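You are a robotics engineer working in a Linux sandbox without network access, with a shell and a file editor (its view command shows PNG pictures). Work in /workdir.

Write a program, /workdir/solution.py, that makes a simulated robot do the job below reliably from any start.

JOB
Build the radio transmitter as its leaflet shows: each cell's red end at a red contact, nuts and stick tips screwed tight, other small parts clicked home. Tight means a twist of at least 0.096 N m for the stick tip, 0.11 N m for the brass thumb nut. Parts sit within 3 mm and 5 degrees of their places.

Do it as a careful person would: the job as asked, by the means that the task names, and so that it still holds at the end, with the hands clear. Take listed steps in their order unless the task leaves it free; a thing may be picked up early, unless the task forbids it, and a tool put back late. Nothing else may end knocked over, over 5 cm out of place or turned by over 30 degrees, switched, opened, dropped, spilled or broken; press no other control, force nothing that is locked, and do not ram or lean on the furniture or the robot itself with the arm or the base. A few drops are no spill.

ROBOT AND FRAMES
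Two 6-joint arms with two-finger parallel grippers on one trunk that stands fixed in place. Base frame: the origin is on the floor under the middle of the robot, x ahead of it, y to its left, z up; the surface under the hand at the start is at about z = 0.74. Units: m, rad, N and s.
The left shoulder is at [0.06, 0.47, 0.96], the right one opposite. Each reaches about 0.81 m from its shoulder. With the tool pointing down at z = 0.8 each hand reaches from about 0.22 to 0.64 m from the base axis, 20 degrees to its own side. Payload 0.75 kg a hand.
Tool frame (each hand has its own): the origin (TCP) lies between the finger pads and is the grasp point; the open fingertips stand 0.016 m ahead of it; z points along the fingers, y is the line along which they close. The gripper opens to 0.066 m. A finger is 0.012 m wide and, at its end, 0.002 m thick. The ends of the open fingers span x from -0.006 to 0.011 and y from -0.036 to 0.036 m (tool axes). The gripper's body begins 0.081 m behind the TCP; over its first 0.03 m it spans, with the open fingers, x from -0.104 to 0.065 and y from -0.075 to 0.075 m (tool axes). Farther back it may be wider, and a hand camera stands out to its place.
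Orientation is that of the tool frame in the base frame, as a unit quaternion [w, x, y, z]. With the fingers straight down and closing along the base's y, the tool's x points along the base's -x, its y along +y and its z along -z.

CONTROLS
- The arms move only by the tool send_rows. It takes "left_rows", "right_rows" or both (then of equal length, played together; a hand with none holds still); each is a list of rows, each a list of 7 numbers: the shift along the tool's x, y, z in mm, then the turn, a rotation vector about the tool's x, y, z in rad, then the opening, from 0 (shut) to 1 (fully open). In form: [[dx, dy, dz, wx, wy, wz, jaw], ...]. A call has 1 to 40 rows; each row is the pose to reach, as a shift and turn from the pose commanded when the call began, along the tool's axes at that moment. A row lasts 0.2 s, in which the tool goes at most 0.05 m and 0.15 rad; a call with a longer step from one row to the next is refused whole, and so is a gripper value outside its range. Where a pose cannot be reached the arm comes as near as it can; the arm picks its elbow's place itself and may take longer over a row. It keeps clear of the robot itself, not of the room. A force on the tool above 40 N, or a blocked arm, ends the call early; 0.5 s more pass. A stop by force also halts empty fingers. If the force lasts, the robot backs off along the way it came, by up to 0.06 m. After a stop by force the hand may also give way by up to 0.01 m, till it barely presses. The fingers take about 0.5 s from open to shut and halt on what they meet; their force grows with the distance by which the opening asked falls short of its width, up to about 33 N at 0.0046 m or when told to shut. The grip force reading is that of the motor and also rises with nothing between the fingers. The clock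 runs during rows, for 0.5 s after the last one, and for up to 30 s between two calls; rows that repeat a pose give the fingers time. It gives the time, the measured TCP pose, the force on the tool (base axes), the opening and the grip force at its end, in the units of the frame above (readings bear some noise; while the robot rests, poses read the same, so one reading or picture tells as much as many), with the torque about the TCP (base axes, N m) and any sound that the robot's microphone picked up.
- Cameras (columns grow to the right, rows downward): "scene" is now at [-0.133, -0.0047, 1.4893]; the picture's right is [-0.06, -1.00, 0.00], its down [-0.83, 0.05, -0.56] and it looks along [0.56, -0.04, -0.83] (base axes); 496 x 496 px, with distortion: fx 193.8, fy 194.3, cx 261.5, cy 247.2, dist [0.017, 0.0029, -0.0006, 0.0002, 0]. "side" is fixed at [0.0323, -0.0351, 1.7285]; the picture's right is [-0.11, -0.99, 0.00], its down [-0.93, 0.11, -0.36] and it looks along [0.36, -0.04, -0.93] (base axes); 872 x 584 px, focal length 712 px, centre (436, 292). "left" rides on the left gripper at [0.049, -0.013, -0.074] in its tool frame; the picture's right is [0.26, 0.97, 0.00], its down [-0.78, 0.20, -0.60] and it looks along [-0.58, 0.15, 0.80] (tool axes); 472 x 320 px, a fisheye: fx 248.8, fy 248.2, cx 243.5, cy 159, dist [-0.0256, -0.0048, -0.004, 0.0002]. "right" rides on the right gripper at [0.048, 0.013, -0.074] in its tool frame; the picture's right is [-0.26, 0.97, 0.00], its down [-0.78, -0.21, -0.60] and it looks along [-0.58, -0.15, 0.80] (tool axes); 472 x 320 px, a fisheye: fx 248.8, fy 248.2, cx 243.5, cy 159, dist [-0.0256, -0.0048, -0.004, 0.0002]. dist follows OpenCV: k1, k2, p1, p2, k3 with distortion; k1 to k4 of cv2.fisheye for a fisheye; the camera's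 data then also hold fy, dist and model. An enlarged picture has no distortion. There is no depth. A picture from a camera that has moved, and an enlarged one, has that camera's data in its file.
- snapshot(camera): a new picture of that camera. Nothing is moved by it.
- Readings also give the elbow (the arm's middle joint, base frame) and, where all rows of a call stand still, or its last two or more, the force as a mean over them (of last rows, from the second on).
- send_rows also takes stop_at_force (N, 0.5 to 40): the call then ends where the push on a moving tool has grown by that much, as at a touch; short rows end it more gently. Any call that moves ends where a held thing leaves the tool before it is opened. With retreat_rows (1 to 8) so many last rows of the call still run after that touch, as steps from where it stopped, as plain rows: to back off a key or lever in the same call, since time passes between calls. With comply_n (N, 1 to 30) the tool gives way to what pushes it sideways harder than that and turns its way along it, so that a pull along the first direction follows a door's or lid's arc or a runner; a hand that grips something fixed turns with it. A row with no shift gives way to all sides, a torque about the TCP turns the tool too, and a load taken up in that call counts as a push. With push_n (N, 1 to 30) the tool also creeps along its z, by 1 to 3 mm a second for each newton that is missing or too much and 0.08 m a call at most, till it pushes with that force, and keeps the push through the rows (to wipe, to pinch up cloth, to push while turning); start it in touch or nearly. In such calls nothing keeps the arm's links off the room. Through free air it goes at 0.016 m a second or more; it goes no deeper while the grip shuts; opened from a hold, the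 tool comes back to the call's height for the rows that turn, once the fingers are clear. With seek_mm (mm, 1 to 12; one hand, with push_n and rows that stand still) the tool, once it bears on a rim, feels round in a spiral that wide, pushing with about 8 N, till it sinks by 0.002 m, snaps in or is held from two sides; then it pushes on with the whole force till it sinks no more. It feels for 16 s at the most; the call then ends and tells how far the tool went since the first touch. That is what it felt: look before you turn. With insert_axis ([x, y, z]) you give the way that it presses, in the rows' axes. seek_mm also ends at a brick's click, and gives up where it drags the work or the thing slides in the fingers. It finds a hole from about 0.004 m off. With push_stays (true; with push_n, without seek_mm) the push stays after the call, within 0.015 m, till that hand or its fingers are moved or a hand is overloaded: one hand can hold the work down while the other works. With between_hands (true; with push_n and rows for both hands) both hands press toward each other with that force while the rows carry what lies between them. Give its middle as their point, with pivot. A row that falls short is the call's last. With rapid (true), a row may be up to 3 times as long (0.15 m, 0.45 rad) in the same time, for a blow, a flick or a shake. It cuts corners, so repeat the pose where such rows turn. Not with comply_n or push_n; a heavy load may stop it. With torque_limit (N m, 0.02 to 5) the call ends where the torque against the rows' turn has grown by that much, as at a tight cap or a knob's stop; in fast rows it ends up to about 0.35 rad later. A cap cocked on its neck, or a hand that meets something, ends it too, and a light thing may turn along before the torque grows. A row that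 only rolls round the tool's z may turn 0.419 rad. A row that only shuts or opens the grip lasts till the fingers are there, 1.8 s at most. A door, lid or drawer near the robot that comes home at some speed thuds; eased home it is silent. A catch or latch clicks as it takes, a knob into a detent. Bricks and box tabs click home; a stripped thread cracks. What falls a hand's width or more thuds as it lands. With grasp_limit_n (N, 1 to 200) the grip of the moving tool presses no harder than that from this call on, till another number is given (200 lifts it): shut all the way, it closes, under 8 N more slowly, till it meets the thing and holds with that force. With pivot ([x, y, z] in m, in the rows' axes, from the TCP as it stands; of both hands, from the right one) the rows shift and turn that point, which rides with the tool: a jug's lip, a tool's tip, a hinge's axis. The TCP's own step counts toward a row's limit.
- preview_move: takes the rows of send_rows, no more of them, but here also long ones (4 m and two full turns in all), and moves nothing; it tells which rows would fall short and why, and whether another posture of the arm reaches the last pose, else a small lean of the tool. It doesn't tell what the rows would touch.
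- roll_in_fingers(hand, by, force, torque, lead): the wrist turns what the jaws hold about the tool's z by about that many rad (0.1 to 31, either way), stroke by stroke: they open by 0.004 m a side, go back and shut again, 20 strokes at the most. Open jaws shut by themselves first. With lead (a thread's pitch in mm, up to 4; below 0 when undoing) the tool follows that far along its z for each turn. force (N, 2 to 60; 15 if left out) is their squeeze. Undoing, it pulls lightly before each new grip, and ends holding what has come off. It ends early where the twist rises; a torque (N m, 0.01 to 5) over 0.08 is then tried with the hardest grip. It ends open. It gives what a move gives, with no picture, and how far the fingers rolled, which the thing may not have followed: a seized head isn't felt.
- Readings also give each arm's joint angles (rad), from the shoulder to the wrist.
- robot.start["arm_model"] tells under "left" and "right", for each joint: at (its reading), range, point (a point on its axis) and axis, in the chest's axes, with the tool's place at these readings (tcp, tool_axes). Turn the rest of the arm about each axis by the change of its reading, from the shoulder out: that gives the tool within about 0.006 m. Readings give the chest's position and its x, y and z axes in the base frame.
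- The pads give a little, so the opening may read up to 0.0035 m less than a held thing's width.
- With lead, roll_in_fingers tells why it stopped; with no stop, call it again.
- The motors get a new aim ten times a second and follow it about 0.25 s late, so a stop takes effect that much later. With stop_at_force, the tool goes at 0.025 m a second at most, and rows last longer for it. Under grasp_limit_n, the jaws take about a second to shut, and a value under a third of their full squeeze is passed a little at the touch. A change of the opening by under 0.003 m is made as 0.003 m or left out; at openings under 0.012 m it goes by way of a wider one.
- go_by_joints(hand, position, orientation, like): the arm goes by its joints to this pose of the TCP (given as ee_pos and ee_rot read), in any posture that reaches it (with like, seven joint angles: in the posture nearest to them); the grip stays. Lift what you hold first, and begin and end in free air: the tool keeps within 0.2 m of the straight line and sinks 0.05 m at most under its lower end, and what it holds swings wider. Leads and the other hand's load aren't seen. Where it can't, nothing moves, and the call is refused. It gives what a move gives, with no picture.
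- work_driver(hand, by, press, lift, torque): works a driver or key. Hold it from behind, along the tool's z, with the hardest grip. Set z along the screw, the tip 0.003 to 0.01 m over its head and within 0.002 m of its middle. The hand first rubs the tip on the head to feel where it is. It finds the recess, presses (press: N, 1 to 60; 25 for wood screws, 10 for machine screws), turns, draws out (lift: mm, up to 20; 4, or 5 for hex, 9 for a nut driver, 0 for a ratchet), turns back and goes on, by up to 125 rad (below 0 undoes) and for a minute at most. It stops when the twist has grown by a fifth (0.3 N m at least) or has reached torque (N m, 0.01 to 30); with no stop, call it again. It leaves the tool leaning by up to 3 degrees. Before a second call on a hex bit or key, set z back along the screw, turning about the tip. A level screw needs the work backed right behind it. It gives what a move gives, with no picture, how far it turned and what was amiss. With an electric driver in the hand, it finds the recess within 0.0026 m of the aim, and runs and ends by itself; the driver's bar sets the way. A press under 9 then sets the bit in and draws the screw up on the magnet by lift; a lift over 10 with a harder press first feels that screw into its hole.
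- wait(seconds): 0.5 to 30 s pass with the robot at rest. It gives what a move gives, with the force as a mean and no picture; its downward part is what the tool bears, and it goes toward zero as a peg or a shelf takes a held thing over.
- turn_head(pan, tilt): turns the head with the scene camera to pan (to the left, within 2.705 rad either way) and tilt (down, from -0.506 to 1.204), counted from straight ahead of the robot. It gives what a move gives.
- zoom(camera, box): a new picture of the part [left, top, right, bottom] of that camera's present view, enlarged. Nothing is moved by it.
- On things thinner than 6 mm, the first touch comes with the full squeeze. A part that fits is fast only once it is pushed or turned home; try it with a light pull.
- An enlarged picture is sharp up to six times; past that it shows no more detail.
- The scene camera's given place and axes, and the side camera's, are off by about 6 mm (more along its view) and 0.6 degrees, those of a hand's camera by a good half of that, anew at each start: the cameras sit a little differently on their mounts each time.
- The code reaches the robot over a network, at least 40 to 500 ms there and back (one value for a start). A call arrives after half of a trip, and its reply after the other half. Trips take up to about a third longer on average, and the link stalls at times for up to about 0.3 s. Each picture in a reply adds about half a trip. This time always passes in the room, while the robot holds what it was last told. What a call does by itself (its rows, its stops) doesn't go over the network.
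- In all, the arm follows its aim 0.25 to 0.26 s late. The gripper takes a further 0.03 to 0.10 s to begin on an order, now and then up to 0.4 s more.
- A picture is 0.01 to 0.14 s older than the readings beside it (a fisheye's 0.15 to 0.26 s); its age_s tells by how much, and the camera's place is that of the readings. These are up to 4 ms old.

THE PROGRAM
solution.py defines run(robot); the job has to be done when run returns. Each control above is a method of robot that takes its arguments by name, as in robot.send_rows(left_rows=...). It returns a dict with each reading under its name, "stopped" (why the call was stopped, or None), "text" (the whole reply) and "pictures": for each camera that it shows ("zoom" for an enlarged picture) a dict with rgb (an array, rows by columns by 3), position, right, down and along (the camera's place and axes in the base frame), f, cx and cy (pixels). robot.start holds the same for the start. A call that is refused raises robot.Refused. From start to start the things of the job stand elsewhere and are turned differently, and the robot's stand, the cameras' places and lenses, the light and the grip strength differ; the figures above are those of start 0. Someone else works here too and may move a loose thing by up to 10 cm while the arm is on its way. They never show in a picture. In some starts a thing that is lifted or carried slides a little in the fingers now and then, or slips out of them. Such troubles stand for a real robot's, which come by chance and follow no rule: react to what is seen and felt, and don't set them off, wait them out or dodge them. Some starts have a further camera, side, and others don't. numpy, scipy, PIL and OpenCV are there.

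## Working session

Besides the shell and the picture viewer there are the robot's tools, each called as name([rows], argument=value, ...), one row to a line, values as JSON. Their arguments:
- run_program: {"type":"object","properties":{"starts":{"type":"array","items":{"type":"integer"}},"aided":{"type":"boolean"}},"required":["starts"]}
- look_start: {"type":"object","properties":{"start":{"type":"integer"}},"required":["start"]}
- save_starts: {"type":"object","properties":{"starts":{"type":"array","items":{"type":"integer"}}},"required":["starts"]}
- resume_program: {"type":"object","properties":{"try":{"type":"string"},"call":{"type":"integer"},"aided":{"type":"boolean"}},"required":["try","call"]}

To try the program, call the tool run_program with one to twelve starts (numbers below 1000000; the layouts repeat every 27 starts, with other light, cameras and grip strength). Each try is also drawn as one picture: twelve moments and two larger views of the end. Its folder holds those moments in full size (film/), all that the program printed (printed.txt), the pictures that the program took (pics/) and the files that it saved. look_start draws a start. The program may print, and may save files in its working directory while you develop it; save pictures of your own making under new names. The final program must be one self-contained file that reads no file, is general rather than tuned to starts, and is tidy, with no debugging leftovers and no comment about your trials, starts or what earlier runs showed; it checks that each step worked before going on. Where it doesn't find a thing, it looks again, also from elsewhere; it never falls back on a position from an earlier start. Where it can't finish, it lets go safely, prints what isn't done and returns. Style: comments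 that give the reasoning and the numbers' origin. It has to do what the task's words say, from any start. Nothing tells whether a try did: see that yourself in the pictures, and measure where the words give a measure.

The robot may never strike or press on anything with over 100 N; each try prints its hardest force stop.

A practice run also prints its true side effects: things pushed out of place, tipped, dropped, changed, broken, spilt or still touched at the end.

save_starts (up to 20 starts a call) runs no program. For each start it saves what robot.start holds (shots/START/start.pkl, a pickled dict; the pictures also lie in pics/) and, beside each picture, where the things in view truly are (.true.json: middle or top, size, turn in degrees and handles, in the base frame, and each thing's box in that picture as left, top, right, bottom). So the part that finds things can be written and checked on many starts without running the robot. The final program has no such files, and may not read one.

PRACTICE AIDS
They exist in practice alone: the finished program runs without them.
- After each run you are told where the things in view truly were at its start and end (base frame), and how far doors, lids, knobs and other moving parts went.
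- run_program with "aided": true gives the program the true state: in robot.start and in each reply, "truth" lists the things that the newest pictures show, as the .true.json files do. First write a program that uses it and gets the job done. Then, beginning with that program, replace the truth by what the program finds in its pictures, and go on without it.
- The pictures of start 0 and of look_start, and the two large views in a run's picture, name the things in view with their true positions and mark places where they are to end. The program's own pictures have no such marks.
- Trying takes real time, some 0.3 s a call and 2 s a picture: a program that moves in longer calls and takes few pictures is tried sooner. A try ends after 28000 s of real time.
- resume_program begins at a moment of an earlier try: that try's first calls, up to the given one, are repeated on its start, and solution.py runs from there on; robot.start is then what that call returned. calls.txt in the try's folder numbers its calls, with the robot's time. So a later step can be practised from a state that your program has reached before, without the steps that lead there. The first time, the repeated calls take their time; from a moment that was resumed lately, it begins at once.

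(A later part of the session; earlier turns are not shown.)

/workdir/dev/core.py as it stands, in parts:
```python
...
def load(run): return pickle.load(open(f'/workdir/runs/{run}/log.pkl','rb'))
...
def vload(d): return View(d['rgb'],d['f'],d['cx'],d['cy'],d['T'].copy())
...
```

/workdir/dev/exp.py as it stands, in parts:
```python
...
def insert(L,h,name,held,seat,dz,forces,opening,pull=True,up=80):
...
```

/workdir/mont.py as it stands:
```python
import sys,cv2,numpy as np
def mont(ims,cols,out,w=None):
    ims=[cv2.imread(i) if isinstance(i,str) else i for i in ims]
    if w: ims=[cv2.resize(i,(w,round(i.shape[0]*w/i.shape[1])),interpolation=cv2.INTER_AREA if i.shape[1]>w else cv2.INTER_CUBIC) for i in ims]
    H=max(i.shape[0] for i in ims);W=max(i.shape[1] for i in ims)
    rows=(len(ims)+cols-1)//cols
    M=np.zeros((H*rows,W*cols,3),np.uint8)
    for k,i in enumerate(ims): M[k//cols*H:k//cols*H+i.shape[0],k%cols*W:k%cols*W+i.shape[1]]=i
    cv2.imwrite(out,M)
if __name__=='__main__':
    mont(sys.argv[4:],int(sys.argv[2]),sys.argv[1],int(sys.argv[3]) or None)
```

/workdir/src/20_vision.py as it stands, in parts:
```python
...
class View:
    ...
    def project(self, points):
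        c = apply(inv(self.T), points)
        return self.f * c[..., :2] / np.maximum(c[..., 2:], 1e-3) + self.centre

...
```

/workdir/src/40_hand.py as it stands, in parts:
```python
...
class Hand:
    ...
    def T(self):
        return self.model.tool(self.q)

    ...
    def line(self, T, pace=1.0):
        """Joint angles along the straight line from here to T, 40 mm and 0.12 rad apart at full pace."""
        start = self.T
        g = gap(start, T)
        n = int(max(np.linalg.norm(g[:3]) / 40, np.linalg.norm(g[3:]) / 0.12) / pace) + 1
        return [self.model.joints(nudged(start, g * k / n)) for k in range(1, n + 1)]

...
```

run_program(starts=[54,29,57,39,40,44,47,48,52,53], aided=true)

```text
start 54: the program ran to its end; ended at 127 s after 112 calls; force stops 0; side effects: none; picture: runs/026_start54/film.png
truly, at the start (base frame, m): stick unit middle [0.496, -0.273, 0.776], turned -136.0 degrees; stick unit middle [0.566, -0.212, 0.776], turned -177.0 degrees; transmitter cover middle [0.51, 0.185, 0.773], turned 0.0 degrees; lithium cell middle [0.337, 0.114, 0.757], turned -77.0 degrees; stick tip middle [0.349, -0.157, 0.754], turned 111.0 degrees; trim knob middle [0.584, 0.046, 0.756], turned 93.0 degrees; brass thumb nut middle [0.297, -0.303, 0.754], turned -154.0 degrees; lithium cell middle [0.372, 0.259, 0.757], turned 41.0 degrees; stick tip middle [0.32, -0.215, 0.758], turned -90.0 degrees; trim knob middle [0.527, -0.156, 0.756], turned -172.0 degrees; brass thumb nut middle [0.37, -0.265, 0.754], turned -90.0 degrees; display module middle [0.273, -0.13, 0.754], turned 31.0 degrees; radio module middle [0.587, -0.104, 0.76], turned -40.0 degrees; transmitter aerial middle [0.435, -0.275, 0.794], turned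 -90.0 degrees; folded club t-shirt middle [0.43, -0.468, 0.771], turned -89.0 degrees; folded club t-shirt middle [0.438, -0.463, 0.75], turned -91.0 degrees
truly, at the end (base frame, m): stick unit middle [0.461, -0.23, 0.776], turned -139.0 degrees; stick unit middle [0.566, -0.212, 0.776], turned -177.0 degrees; transmitter cover middle [0.51, 0.185, 0.773], turned 0.0 degrees; lithium cell middle [0.337, 0.114, 0.757], turned -78.0 degrees; stick tip middle [0.349, -0.157, 0.754], turned 111.0 degrees; trim knob middle [0.584, 0.046, 0.756], turned 93.0 degrees; brass thumb nut middle [0.297, -0.303, 0.754], turned -154.0 degrees; lithium cell middle [0.372, 0.259, 0.757], turned 41.0 degrees; stick tip middle [0.32, -0.215, 0.758], turned -90.0 degrees; trim knob middle [0.527, -0.156, 0.756], turned -172.0 degrees; brass thumb nut middle [0.37, -0.265, 0.754], turned -90.0 degrees; display module middle [0.273, -0.13, 0.754], turned 31.0 degrees; radio module middle [0.587, -0.104, 0.76], turned -40.0 degrees; transmitter aerial middle [0.435, -0.275, 0.794], turned -90.0 degrees; dusting brush middle [0.34, 0.465, 0.783], turned -90.0 degrees; flux jar middle [0.345, 0.365, 0.765], turned -90.0 degrees
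calls 112

start 29: the program ran to its end; ended at 133 s after 118 calls; force stops 0; side effects: none; picture: runs/026_start29/film.png
truly, at the start (base frame, m): stick unit middle [0.489, -0.251, 0.776], turned -31.0 degrees; stick unit middle [0.636, -0.289, 0.774], turned 9.0 degrees; transmitter cover middle [0.51, 0.185, 0.773], turned 0.0 degrees; lithium cell middle [0.307, 0.139, 0.757], turned -27.0 degrees; stick tip middle [0.322, -0.14, 0.754], turned 161.0 degrees; trim knob middle [0.36, -0.231, 0.756], turned 113.0 degrees; brass thumb nut middle [0.276, -0.233, 0.748], turned 134.0 degrees; lithium cell middle [0.392, 0.249, 0.757], turned 117.0 degrees; stick tip middle [0.32, -0.215, 0.758], turned -90.0 degrees; trim knob middle [0.363, 0.11, 0.756], turned -80.0 degrees; brass thumb nut middle [0.385, -0.274, 0.754], turned 8.0 degrees; display module middle [0.275, -0.09, 0.749], turned 72.0 degrees; radio module middle [0.523, -0.181, 0.76], turned -85.0 degrees; transmitter aerial middle [0.435, -0.275, 0.794], turned -90.0 degrees; grey project board middle [0.455, -0.02, 0.75], turned -90.0 degrees; transmitter case middle [0.485, -0.02, 0.773], turned -90.0 degrees
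truly, at the end (base frame, m): stick unit middle [0.428, -0.208, 0.776], turned -30.0 degrees; stick unit middle [0.636, -0.289, 0.774], turned 9.0 degrees; transmitter cover middle [0.51, 0.185, 0.773], turned 0.0 degrees; lithium cell middle [0.307, 0.139, 0.757], turned -27.0 degrees; stick tip middle [0.322, -0.14, 0.754], turned 161.0 degrees; trim knob middle [0.36, -0.231, 0.756], turned 113.0 degrees; brass thumb nut middle [0.276, -0.233, 0.748], turned 134.0 degrees; lithium cell middle [0.392, 0.249, 0.757], turned 117.0 degrees; stick tip middle [0.32, -0.215, 0.758], turned -90.0 degrees; trim knob middle [0.363, 0.11, 0.756], turned -80.0 degrees; brass thumb nut middle [0.385, -0.274, 0.754], turned 8.0 degrees; display module middle [0.275, -0.09, 0.749], turned 72.0 degrees; radio module middle [0.523, -0.181, 0.76], turned -85.0 degrees; transmitter aerial middle [0.435, -0.275, 0.794], turned -90.0 degrees; dusting brush middle [0.34, 0.465, 0.783], turned -90.0 degrees; flux jar middle [0.345, 0.365, 0.765], turned -90.0 degrees
calls 118

start 57: the program ran to its end; ended at 142 s after 112 calls; force stops 0; side effects: none; picture: runs/026_start57/film.png
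truly, at the start (base frame, m): stick unit middle [0.68, -0.185, 0.776], turned -85.0 degrees; stick unit middle [0.68, -0.267, 0.776], turned -94.0 degrees; transmitter cover middle [0.61, 0.185, 0.773], turned 0.0 degrees; lithium cell middle [0.412, 0.129, 0.757], turned 81.0 degrees; stick tip middle [0.398, -0.124, 0.755], turned -110.0 degrees; trim knob middle [0.399, -0.174, 0.756], turned -180.0 degrees; brass thumb nut middle [0.433, -0.293, 0.754], turned -91.0 degrees; lithium cell middle [0.428, 0.254, 0.757], turned 124.0 degrees; stick tip middle [0.452, -0.195, 0.755], turned 155.0 degrees; trim knob middle [0.631, -0.247, 0.756], turned -15.0 degrees; brass thumb nut middle [0.48, -0.304, 0.754], turned 93.0 degrees; display module middle [0.463, 0.124, 0.757], turned -112.0 degrees; radio module middle [0.543, -0.342, 0.761], turned 175.0 degrees; transmitter aerial middle [0.535, -0.275, 0.794], turned -90.0 degrees; folded club t-shirt middle [0.53, -0.468, 0.771], turned -89.0 degrees; grey project board middle [0.555, -0.02, 0.75], turned -90.0 degrees
truly, at the end (base frame, m): stick unit middle [0.68, -0.185, 0.776], turned -85.0 degrees; stick unit middle [0.68, -0.267, 0.776], turned -94.0 degrees; transmitter cover middle [0.61, 0.185, 0.773], turned 0.0 degrees; lithium cell middle [0.412, 0.129, 0.757], turned 81.0 degrees; stick tip middle [0.398, -0.124, 0.755], turned -110.0 degrees; trim knob middle [0.399, -0.174, 0.756], turned -180.0 degrees; brass thumb nut middle [0.433, -0.293, 0.754], turned -91.0 degrees; lithium cell middle [0.428, 0.254, 0.757], turned 124.0 degrees; stick tip middle [0.452, -0.195, 0.755], turned 155.0 degrees; trim knob middle [0.631, -0.247, 0.756], turned -15.0 degrees; brass thumb nut middle [0.48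, -0.304, 0.754], turned 93.0 degrees; display module middle [0.463, 0.124, 0.757], turned -112.0 degrees; radio module middle [0.543, -0.342, 0.761], turned 175.0 degrees; transmitter aerial middle [0.535, -0.275, 0.794], turned -90.0 degrees; dusting brush middle [0.44, 0.465, 0.783], turned -90.0 degrees; flux jar middle [0.445, 0.365, 0.765], turned -90.0 degrees
calls 112

start 39: the program ran to its end; ended at 136 s after 118 calls; force stops 0; side effects: none; picture: runs/026_start39/film.png
truly, at the start (base frame, m): stick unit middle [0.409, -0.164, 0.776], turned -80.0 degrees; stick unit middle [0.515, -0.278, 0.776], turned -81.0 degrees; transmitter cover middle [0.51, 0.185, 0.773], turned 0.0 degrees; lithium cell middle [0.287, 0.139, 0.757], turned 126.0 degrees; stick tip middle [0.275, -0.086, 0.75], turned 157.0 degrees; trim knob middle [0.302, 0.08, 0.756], turned -10.0 degrees; brass thumb nut middle [0.288, -0.252, 0.754], turned 56.0 degrees; lithium cell middle [0.36, 0.195, 0.757], turned 90.0 degrees; stick tip middle [0.32, -0.215, 0.758], turned -90.0 degrees; trim knob middle [0.521, -0.22, 0.756], turned 93.0 degrees; brass thumb nut middle [0.351, -0.302, 0.754], turned -145.0 degrees; display module middle [0.6, 0.075, 0.757], turned 25.0 degrees; radio module middle [0.318, -0.009, 0.76], turned -1.0 degrees; transmitter aerial middle [0.435, -0.275, 0.794], turned -90.0 degrees; grey project board middle [0.455, -0.02, 0.75], turned -90.0 degrees; transmitter case middle [0.485, -0.02, 0.773], turned -90.0 degrees
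truly, at the end (base frame, m): stick unit middle [0.409, -0.164, 0.776], turned -80.0 degrees; stick unit middle [0.515, -0.278, 0.776], turned -81.0 degrees; transmitter cover middle [0.51, 0.185, 0.773], turned 0.0 degrees; lithium cell middle [0.287, 0.139, 0.757], turned 126.0 degrees; stick tip middle [0.275, -0.086, 0.75], turned 157.0 degrees; trim knob middle [0.302, 0.08, 0.756], turned -10.0 degrees; brass thumb nut middle [0.288, -0.252, 0.754], turned 56.0 degrees; lithium cell middle [0.36, 0.195, 0.757], turned 90.0 degrees; stick tip middle [0.32, -0.215, 0.758], turned -90.0 degrees; trim knob middle [0.521, -0.22, 0.756], turned 93.0 degrees; brass thumb nut middle [0.351, -0.302, 0.754], turned -145.0 degrees; display module middle [0.6, 0.075, 0.757], turned 25.0 degrees; radio module middle [0.318, -0.009, 0.76], turned -1.0 degrees; transmitter aerial middle [0.435, -0.275, 0.794], turned -90.0 degrees; dusting brush middle [0.34, 0.465, 0.783], turned -90.0 degrees; flux jar middle [0.345, 0.365, 0.765], turned -90.0 degrees
calls 118

start 40: the program ran to its end; ended at 130 s after 106 calls; force stops 0; side effects: none; picture: runs/026_start40/film.png
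truly, at the start (base frame, m): stick unit middle [0.556, -0.162, 0.776], turned -93.0 degrees; stick unit middle [0.467, -0.217, 0.776], turned -24.0 degrees; transmitter cover middle [0.51, 0.185, 0.773], turned 0.0 degrees; lithium cell middle [0.315, 0.195, 0.757], turned -90.0 degrees; stick tip middle [0.275, -0.112, 0.746], turned 160.0 degrees; trim knob middle [0.31, 0.084, 0.756], turned -26.0 degrees; brass thumb nut middle [0.29, -0.31, 0.754], turned 151.0 degrees; lithium cell middle [0.346, 0.117, 0.757], turned -88.0 degrees; stick tip middle [0.34, -0.151, 0.754], turned 101.0 degrees; trim knob middle [0.506, -0.158, 0.756], turned -177.0 degrees; brass thumb nut middle [0.405, -0.22, 0.754], turned 112.0 degrees; display module middle [0.592, 0.01, 0.757], turned 155.0 degrees; radio module middle [0.278, -0.16, 0.759], turned 131.0 degrees; transmitter aerial middle [0.435, -0.275, 0.794], turned -90.0 degrees; grey project board middle [0.455, -0.02, 0.75], turned -90.0 degrees; transmitter case middle [0.485, -0.02, 0.773], turned -90.0 degrees
truly, at the end (base frame, m): stick unit middle [0.556, -0.162, 0.776], turned -93.0 degrees; stick unit middle [0.467, -0.217, 0.776], turned -24.0 degrees; transmitter cover middle [0.51, 0.185, 0.773], turned 0.0 degrees; lithium cell middle [0.315, 0.195, 0.757], turned -90.0 degrees; stick tip middle [0.275, -0.112, 0.746], turned 160.0 degrees; trim knob middle [0.31, 0.084, 0.756], turned -26.0 degrees; brass thumb nut middle [0.29, -0.31, 0.754], turned 151.0 degrees; lithium cell middle [0.346, 0.117, 0.757], turned -88.0 degrees; stick tip middle [0.34, -0.151, 0.754], turned 101.0 degrees; trim knob middle [0.506, -0.158, 0.756], turned -177.0 degrees; brass thumb nut middle [0.405, -0.22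, 0.754], turned 112.0 degrees; display module middle [0.592, 0.01, 0.757], turned 155.0 degrees; radio module middle [0.278, -0.16, 0.759], turned 131.0 degrees; transmitter aerial middle [0.435, -0.275, 0.794], turned -90.0 degrees; dusting brush middle [0.34, 0.465, 0.783], turned -90.0 degrees; flux jar middle [0.345, 0.365, 0.765], turned -90.0 degrees
calls 106

start 44: the program ran to its end; ended at 144 s after 106 calls; force stops 0; side effects: none; picture: runs/026_start44/film.png
truly, at the start (base frame, m): stick unit middle [0.551, -0.201, 0.776], turned 123.0 degrees; stick unit middle [0.595, -0.109, 0.776], turned -70.0 degrees; transmitter cover middle [0.51, 0.185, 0.773], turned 0.0 degrees; lithium cell middle [0.266, 0.282, 0.749], turned 28.0 degrees; stick tip middle [0.293, -0.106, 0.754], turned 122.0 degrees; trim knob middle [0.32, 0.036, 0.756], turned -158.0 degrees; brass thumb nut middle [0.294, -0.301, 0.754], turned -141.0 degrees; lithium cell middle [0.347, 0.138, 0.757], turned -5.0 degrees; stick tip middle [0.326, -0.243, 0.754], turned 47.0 degrees; trim knob middle [0.476, -0.167, 0.756], turned 86.0 degrees; brass thumb nut middle [0.396, -0.281, 0.754], turned 59.0 degrees; display module middle [0.507, -0.296, 0.757], turned -43.0 degrees; radio module middle [0.367, -0.154, 0.76], turned -169.0 degrees; transmitter aerial middle [0.435, -0.275, 0.794], turned -90.0 degrees; folded club t-shirt middle [0.43, -0.468, 0.771], turned -89.0 degrees; folded club t-shirt middle [0.438, -0.463, 0.75], turned -91.0 degrees
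truly, at the end (base frame, m): stick unit middle [0.551, -0.201, 0.776], turned 123.0 degrees; stick unit middle [0.595, -0.109, 0.776], turned -70.0 degrees; transmitter cover middle [0.51, 0.185, 0.773], turned 0.0 degrees; lithium cell middle [0.266, 0.282, 0.749], turned 28.0 degrees; stick tip middle [0.293, -0.106, 0.754], turned 122.0 degrees; trim knob middle [0.32, 0.036, 0.756], turned -158.0 degrees; brass thumb nut middle [0.294, -0.301, 0.754], turned -141.0 degrees; lithium cell middle [0.347, 0.138, 0.757], turned -5.0 degrees; stick tip middle [0.326, -0.243, 0.754], turned 47.0 degrees; trim knob middle [0.476, -0.167, 0.756], turned 86.0 degrees; brass thumb nut middle [0.396, -0.281, 0.754], turned 59.0 degrees; display module middle [0.507, -0.296, 0.757], turned -43.0 degrees; radio module middle [0.367, -0.154, 0.76], turned -169.0 degrees; transmitter aerial middle [0.435, -0.275, 0.794], turned -90.0 degrees; dusting brush middle [0.34, 0.465, 0.783], turned -90.0 degrees; flux jar middle [0.345, 0.365, 0.765], turned -90.0 degrees
calls 106

start 47: the program ran to its end; ended at 133 s after 112 calls; force stops 0; side effects: none; picture: runs/026_start47/film.png
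truly, at the start (base frame, m): stick unit middle [0.457, -0.177, 0.776], turned -160.0 degrees; stick unit middle [0.64, -0.274, 0.773], turned 91.0 degrees; transmitter cover middle [0.51, 0.185, 0.773], turned 0.0 degrees; lithium cell middle [0.315, 0.195, 0.757], turned -90.0 degrees; stick tip middle [0.335, -0.189, 0.755], turned 81.0 degrees; trim knob middle [0.316, -0.255, 0.756], turned -9.0 degrees; brass thumb nut middle [0.365, -0.282, 0.754], turned 115.0 degrees; lithium cell middle [0.341, 0.107, 0.757], turned 93.0 degrees; stick tip middle [0.264, -0.26, 0.746], turned 40.0 degrees; trim knob middle [0.275, -0.015, 0.751], turned -137.0 degrees; brass thumb nut middle [0.47, -0.258, 0.754], turned -108.0 degrees; display module middle [0.286, -0.106, 0.757], turned -120.0 degrees; radio module middle [0.527, -0.166, 0.76], turned 129.0 degrees; transmitter aerial middle [0.435, -0.275, 0.794], turned -90.0 degrees; grey project board middle [0.455, -0.02, 0.75], turned -90.0 degrees; transmitter case middle [0.485, -0.02, 0.773], turned -90.0 degrees
truly, at the end (base frame, m): stick unit middle [0.457, -0.177, 0.776], turned -160.0 degrees; stick unit middle [0.64, -0.274, 0.773], turned 91.0 degrees; transmitter cover middle [0.51, 0.185, 0.773], turned 0.0 degrees; lithium cell middle [0.315, 0.195, 0.757], turned -90.0 degrees; stick tip middle [0.335, -0.189, 0.755], turned 81.0 degrees; trim knob middle [0.316, -0.255, 0.756], turned -9.0 degrees; brass thumb nut middle [0.365, -0.282, 0.754], turned 115.0 degrees; lithium cell middle [0.341, 0.107, 0.757], turned 93.0 degrees; stick tip middle [0.264, -0.26, 0.746], turned 40.0 degrees; trim knob middle [0.275, -0.015, 0.751], turned -137.0 degrees; brass thumb nut middle [0.47, -0.258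, 0.754], turned -108.0 degrees; display module middle [0.286, -0.106, 0.757], turned -120.0 degrees; radio module middle [0.527, -0.166, 0.76], turned 129.0 degrees; transmitter aerial middle [0.435, -0.275, 0.794], turned -90.0 degrees; dusting brush middle [0.34, 0.465, 0.783], turned -90.0 degrees; flux jar middle [0.345, 0.365, 0.765], turned -90.0 degrees
calls 112

start 48: the program ran to its end; ended at 151 s after 118 calls; force stops 0; side effects: none; picture: runs/026_start48/film.png
truly, at the start (base frame, m): stick unit middle [0.568, -0.271, 0.776], turned 116.0 degrees; stick unit middle [0.671, -0.328, 0.776], turned -69.0 degrees; transmitter cover middle [0.56, 0.135, 0.773], turned 0.0 degrees; lithium cell middle [0.331, 0.1, 0.756], turned -179.0 degrees; stick tip middle [0.348, -0.16, 0.755], turned -64.0 degrees; trim knob middle [0.521, -0.347, 0.756], turned -43.0 degrees; brass thumb nut middle [0.308, -0.299, 0.746], turned -134.0 degrees; lithium cell middle [0.392, 0.062, 0.757], turned 178.0 degrees; stick tip middle [0.37, -0.265, 0.758], turned -90.0 degrees; trim knob middle [0.325, -0.212, 0.748], turned 41.0 degrees; brass thumb nut middle [0.453, -0.287, 0.754], turned 47.0 degrees; display module middle [0.363, -0.099, 0.757], turned 75.0 degrees; radio module middle [0.632, -0.098, 0.76], turned 85.0 degrees; transmitter aerial middle [0.485, -0.325, 0.794], turned -90.0 degrees; grey project board middle [0.505, -0.07, 0.75], turned -90.0 degrees; transmitter case middle [0.535, -0.07, 0.773], turned -90.0 degrees
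truly, at the end (base frame, m): stick unit middle [0.568, -0.271, 0.776], turned 116.0 degrees; stick unit middle [0.671, -0.328, 0.776], turned -69.0 degrees; transmitter cover middle [0.56, 0.135, 0.773], turned 0.0 degrees; lithium cell middle [0.331, 0.1, 0.756], turned -179.0 degrees; stick tip middle [0.348, -0.16, 0.755], turned -64.0 degrees; trim knob middle [0.521, -0.347, 0.756], turned -43.0 degrees; brass thumb nut middle [0.308, -0.299, 0.746], turned -134.0 degrees; lithium cell middle [0.392, 0.062, 0.757], turned 178.0 degrees; stick tip middle [0.37, -0.265, 0.758], turned -90.0 degrees; trim knob middle [0.325, -0.212, 0.748], turned 41.0 degrees; brass thumb nut middle [0.453, -0.287, 0.754], turned 47.0 degrees; display module middle [0.363, -0.099, 0.757], turned 75.0 degrees; radio module middle [0.632, -0.098, 0.76], turned 85.0 degrees; transmitter aerial middle [0.485, -0.325, 0.794], turned -90.0 degrees; dusting brush middle [0.39, 0.415, 0.783], turned -90.0 degrees; flux jar middle [0.395, 0.315, 0.765], turned -90.0 degrees
calls 118

start 52: the program ran to its end; ended at 134 s after 112 calls; force stops 0; side effects: none; picture: runs/026_start52/film.png
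truly, at the start (base frame, m): stick unit middle [0.544, -0.155, 0.776], turned 178.0 degrees; stick unit middle [0.601, -0.249, 0.776], turned 174.0 degrees; transmitter cover middle [0.472, 0.181, 0.773], turned 4.0 degrees; lithium cell middle [0.315, 0.195, 0.757], turned -90.0 degrees; stick tip middle [0.276, -0.175, 0.746], turned -176.0 degrees; trim knob middle [0.287, 0.131, 0.756], turned 13.0 degrees; brass thumb nut middle [0.272, -0.249, 0.75], turned 89.0 degrees; lithium cell middle [0.332, 0.07, 0.757], turned -159.0 degrees; stick tip middle [0.32, -0.215, 0.758], turned -90.0 degrees; trim knob middle [0.498, -0.282, 0.756], turned 133.0 degrees; brass thumb nut middle [0.39, -0.27, 0.754], turned 141.0 degrees; display module middle [0.339, -0.268, 0.757], turned 151.0 degrees; radio module middle [0.599, -0.065, 0.76], turned 161.0 degrees; transmitter aerial middle [0.435, -0.275, 0.794], turned -90.0 degrees; grey project board middle [0.455, -0.02, 0.75], turned -90.0 degrees; transmitter case middle [0.485, -0.02, 0.773], turned -90.0 degrees
truly, at the end (base frame, m): stick unit middle [0.544, -0.155, 0.776], turned 178.0 degrees; stick unit middle [0.601, -0.249, 0.776], turned 174.0 degrees; transmitter cover middle [0.472, 0.181, 0.773], turned 4.0 degrees; lithium cell middle [0.315, 0.195, 0.757], turned -90.0 degrees; stick tip middle [0.276, -0.175, 0.746], turned -176.0 degrees; trim knob middle [0.287, 0.131, 0.756], turned 13.0 degrees; brass thumb nut middle [0.272, -0.249, 0.75], turned 89.0 degrees; lithium cell middle [0.332, 0.07, 0.757], turned -159.0 degrees; stick tip middle [0.32, -0.215, 0.758], turned -90.0 degrees; trim knob middle [0.498, -0.282, 0.756], turned 133.0 degrees; brass thumb nut middle [0.39, -0.27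, 0.754], turned 141.0 degrees; display module middle [0.339, -0.268, 0.757], turned 151.0 degrees; radio module middle [0.599, -0.065, 0.76], turned 161.0 degrees; transmitter aerial middle [0.435, -0.275, 0.794], turned -90.0 degrees; dusting brush middle [0.34, 0.465, 0.783], turned -90.0 degrees; flux jar middle [0.345, 0.365, 0.765], turned -90.0 degrees
calls 112

start 53: the program ran to its end; ended at 144 s after 112 calls; force stops 0; side effects: none; picture: runs/026_start53/film.png
truly, at the start (base frame, m): stick unit middle [0.506, -0.258, 0.776], turned 81.0 degrees; stick unit middle [0.636, -0.345, 0.775], turned -73.0 degrees; transmitter cover middle [0.498, 0.136, 0.773], turned 89.0 degrees; lithium cell middle [0.296, 0.02, 0.757], turned -88.0 degrees; stick tip middle [0.278, -0.24, 0.751], turned 154.0 degrees; trim knob middle [0.302, -0.147, 0.756], turned -102.0 degrees; brass thumb nut middle [0.294, -0.295, 0.754], turned 8.0 degrees; lithium cell middle [0.36, 0.145, 0.757], turned 90.0 degrees; stick tip middle [0.32, -0.265, 0.758], turned -90.0 degrees; trim knob middle [0.266, -0.1, 0.748], turned 91.0 degrees; brass thumb nut middle [0.403, -0.322, 0.754], turned -114.0 degrees; display module middle [0.311, -0.202, 0.757], turned 9.0 degrees; radio module middle [0.483, -0.325, 0.76], turned -31.0 degrees; transmitter aerial middle [0.435, -0.325, 0.794], turned -90.0 degrees; grey project board middle [0.455, -0.07, 0.75], turned -90.0 degrees; transmitter case middle [0.485, -0.07, 0.773], turned -90.0 degrees
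truly, at the end (base frame, m): stick unit middle [0.506, -0.258, 0.776], turned 81.0 degrees; stick unit middle [0.636, -0.345, 0.775], turned -73.0 degrees; transmitter cover middle [0.498, 0.136, 0.773], turned 89.0 degrees; lithium cell middle [0.296, 0.02, 0.757], turned -88.0 degrees; stick tip middle [0.278, -0.24, 0.751], turned 154.0 degrees; trim knob middle [0.302, -0.147, 0.756], turned -102.0 degrees; brass thumb nut middle [0.294, -0.295, 0.754], turned 8.0 degrees; lithium cell middle [0.36, 0.145, 0.757], turned 90.0 degrees; stick tip middle [0.32, -0.265, 0.758], turned -90.0 degrees; trim knob middle [0.266, -0.1, 0.748], turned 91.0 degrees; brass thumb nut middle [0.403, -0.322, 0.754], turned -114.0 degrees; display module middle [0.311, -0.202, 0.757], turned 9.0 degrees; radio module middle [0.483, -0.325, 0.76], turned -31.0 degrees; transmitter aerial middle [0.435, -0.325, 0.794], turned -90.0 degrees; dusting brush middle [0.34, 0.415, 0.783], turned -90.0 degrees; flux jar middle [0.345, 0.315, 0.765], turned -90.0 degrees
calls 112
```

```bash
ls /workdir/runs | tail -10
```

```text
026_start29
026_start39
026_start40
026_start44
026_start47
026_start48
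026_start52
026_start53
026_start54
026_start57
```

```bash
cd /workdir; cat > /tmp/a.py <<'E'
import sys,glob; sys.path.insert(0,'/workdir/dev')
from core import *
ims=[]
for s in (29,57,44):
    out=load('026_start%d'%s)['out']
    ims+=[o['pic']['rgb'][...,::-1] for o in out if o['tag'] in('scene',)]+[o['pic']['rgb'][...,::-1] for o in out if o['tag']=='zoom'][::-1]
    print([ (o['pic']['rgb'].shape,round(o['pic']['f'])) for o in out if 'pic' in o])
mont(ims,4,'/tmp/m1.png',400)
E
python3 /tmp/a.py
```

```text
[((496, 496, 3), 200), ((496, 496, 3), 1187), ((496, 496, 3), 1184), ((496, 496, 3), 1187)]
[((496, 496, 3), 200), ((496, 496, 3), 1187), ((496, 496, 3), 1183), ((496, 496, 3), 1187)]
[((496, 496, 3), 254), ((496, 496, 3), 1134), ((496, 496, 3), 1155), ((496, 496, 3), 1182)]
```

View /tmp/m1.png

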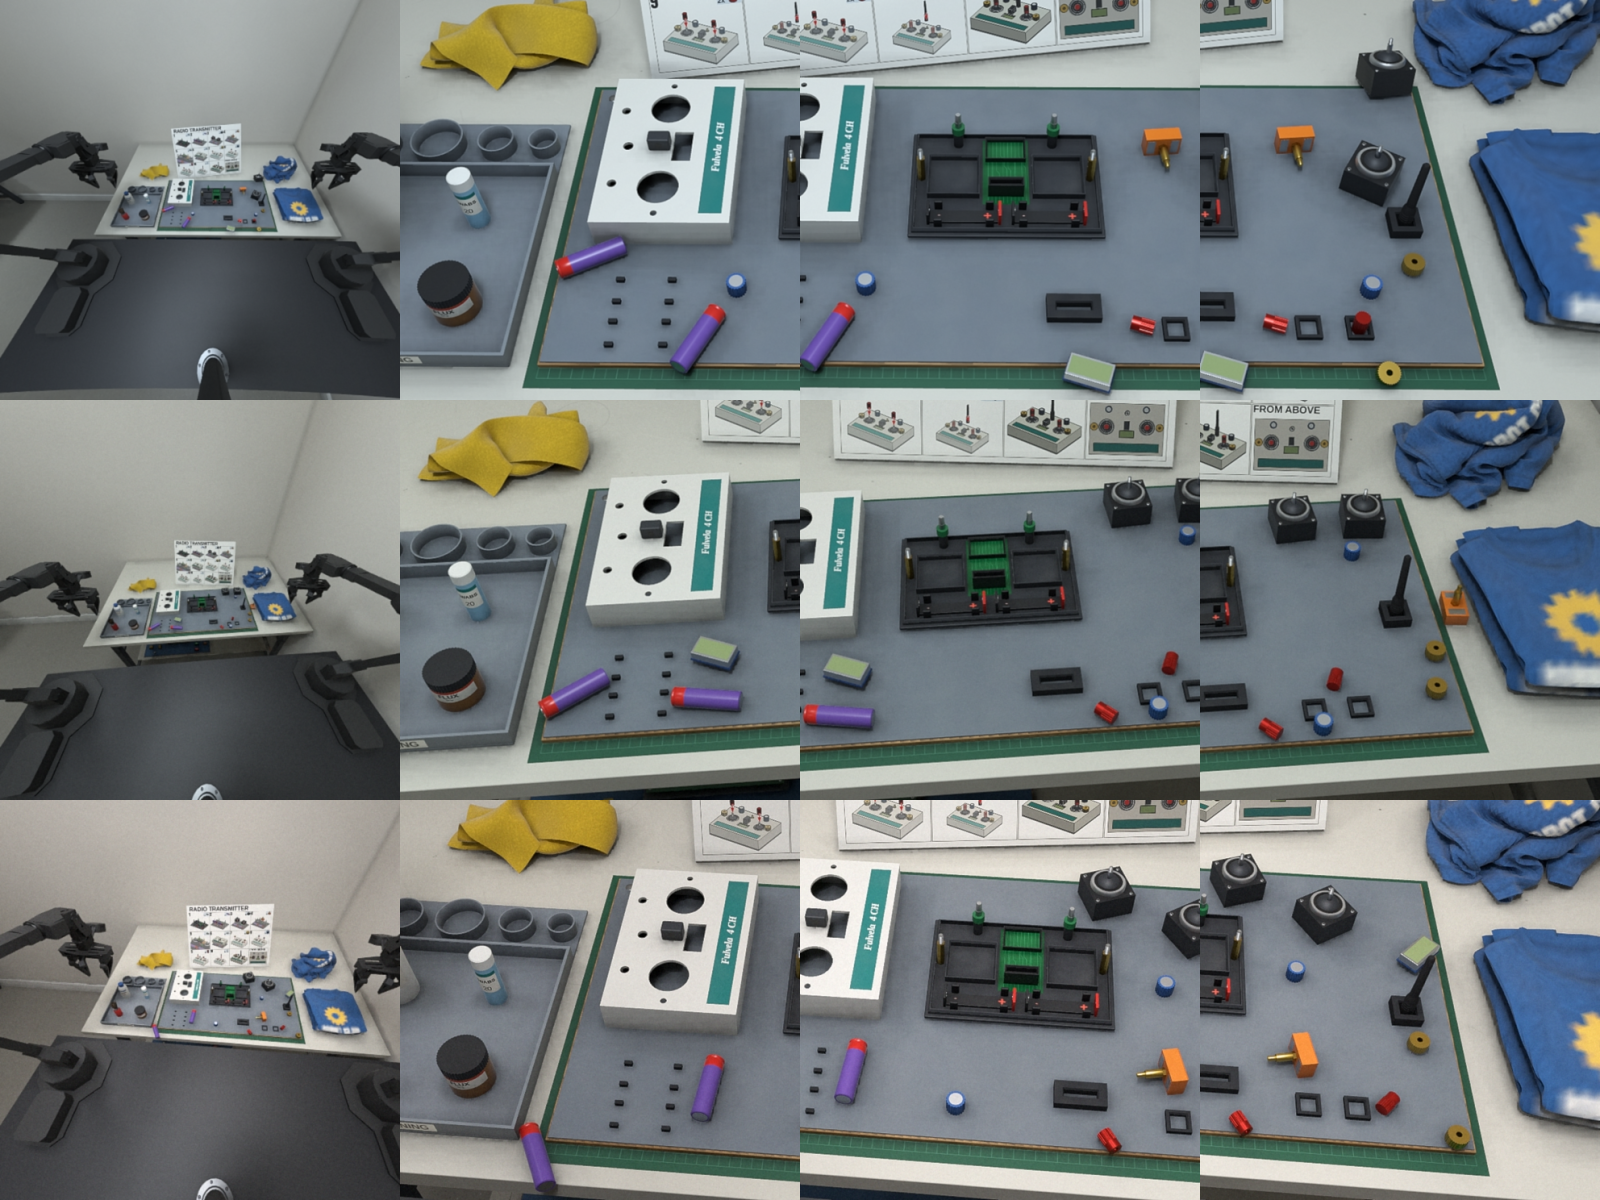

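```bash
cd /workdir; cat > /tmp/a.py <<'E'
import sys,glob; sys.path.insert(0,'/workdir/dev')
from core import *
ims=[]
for f in sorted(glob.glob('runs/026_*')):
    out=load(f[5:])['out']
    for o in out:
        if 'c' in o and o['tag'] in('nut','knob','tip','display') and o['c'][0]<-205:
            im=o['v']['rgb'][96:376,96:376,::-1].copy(); cv2.putText(im,f[-2:]+o['tag'],(3,20),0,0.7,(0,255,255),2); ims.append(im)
print(len(ims)); mont(ims,8,'/tmp/m1.png',190)
E
python3 /tmp/a.py
```

```text
26
```

View /tmp/m1.png

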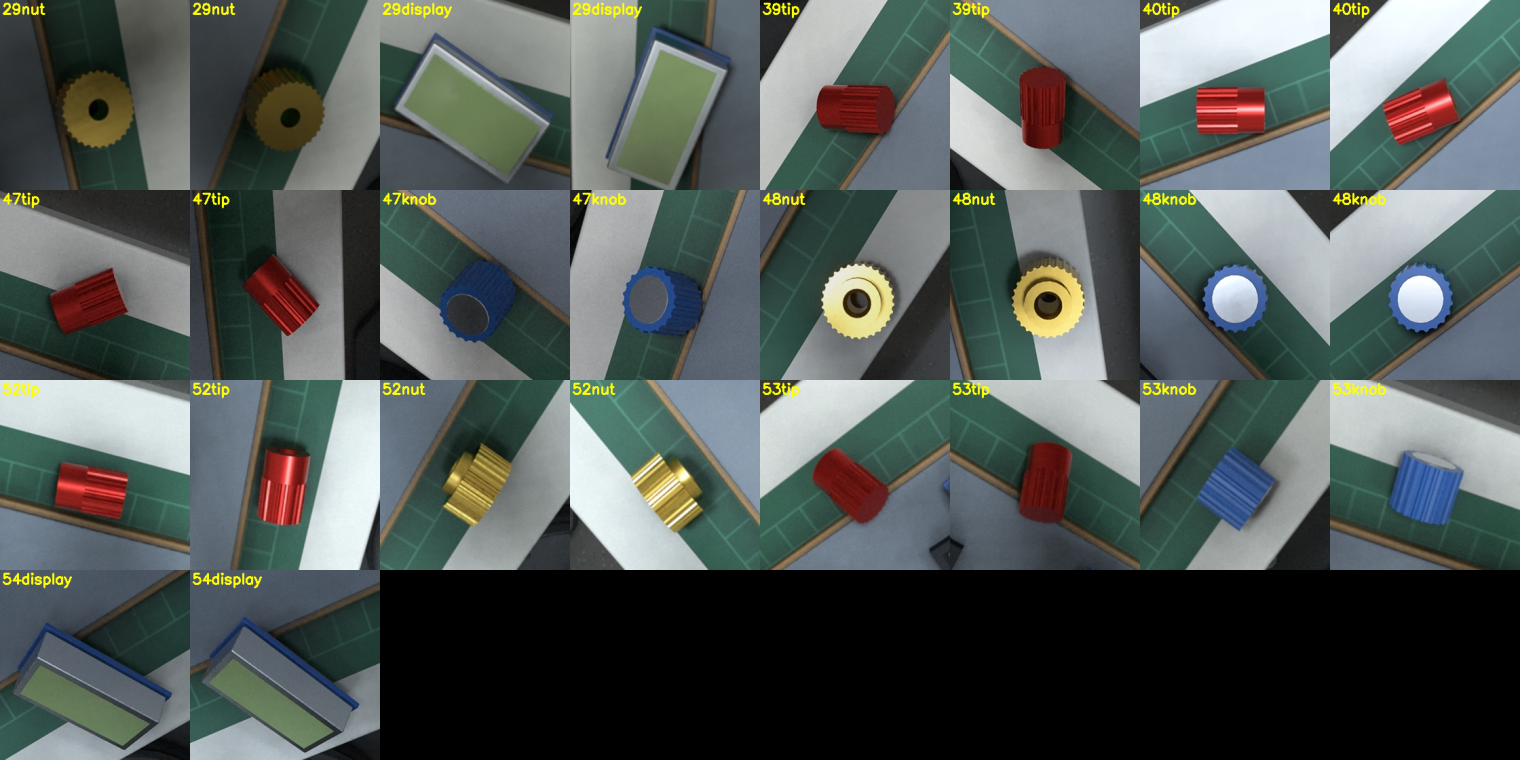

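```bash
cd /workdir; cat > /tmp/a.py <<'E'
import sys,glob; sys.path.insert(0,'/workdir/dev')
from core import *
ims=[]; S={}
rng=np.random.default_rng(0)
for f in sorted(glob.glob('runs/026_*')):
    for o in load(f[5:])['out']:
        if 'c' in o:
            v=vload(o['v']); p=v.project(o['c']); r=v.f*dict(cover=70,stick=22,cell=30,radio=16,display=16,aerial=10).get(o['tag'],9)/np.linalg.norm(o['c']-v.T[:3,3])
            px=np.clip(p+rng.uniform(-r,r,(500,2)),0,471).astype(int); S.setdefault(o['tag'],[]).append(v.smooth[px[:,1],px[:,0]])
        if o['tag']=='zoom': 
            im=o['pic']['rgb'].reshape(-1,3); S.setdefault('scene',[]).append(im[rng.integers(0,len(im),3000)].astype(np.float32))
for k,c in S.items():
    c=np.vstack(c); t=np.log(c+12); a=t[:,0]-t[:,1]; b=t[:,2]-t[:,1]
    im=np.full((380,380,3),255,np.uint8)
    for g in np.arange(-1.5,2.1,0.5):
        u=int(150+g*100); cv2.line(im,(u,0),(u,380),(200,200,200) if g else (0,0,0)); u=int(200-g*100); cv2.line(im,(0,u),(380,u),(200,200,200) if g else (0,0,0))
    x=np.clip(150+a*100,0,379).astype(int); y=np.clip(200-b*100,0,379).astype(int); im[y,x]=c[:,::-1]*0.85
    cv2.putText(im,k,(3,20),0,0.7,(0,0,0),2); ims.append(im)
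mont(ims,4,'/tmp/m1.png')
E
python3 /tmp/a.py
```

```text
(no output)
```

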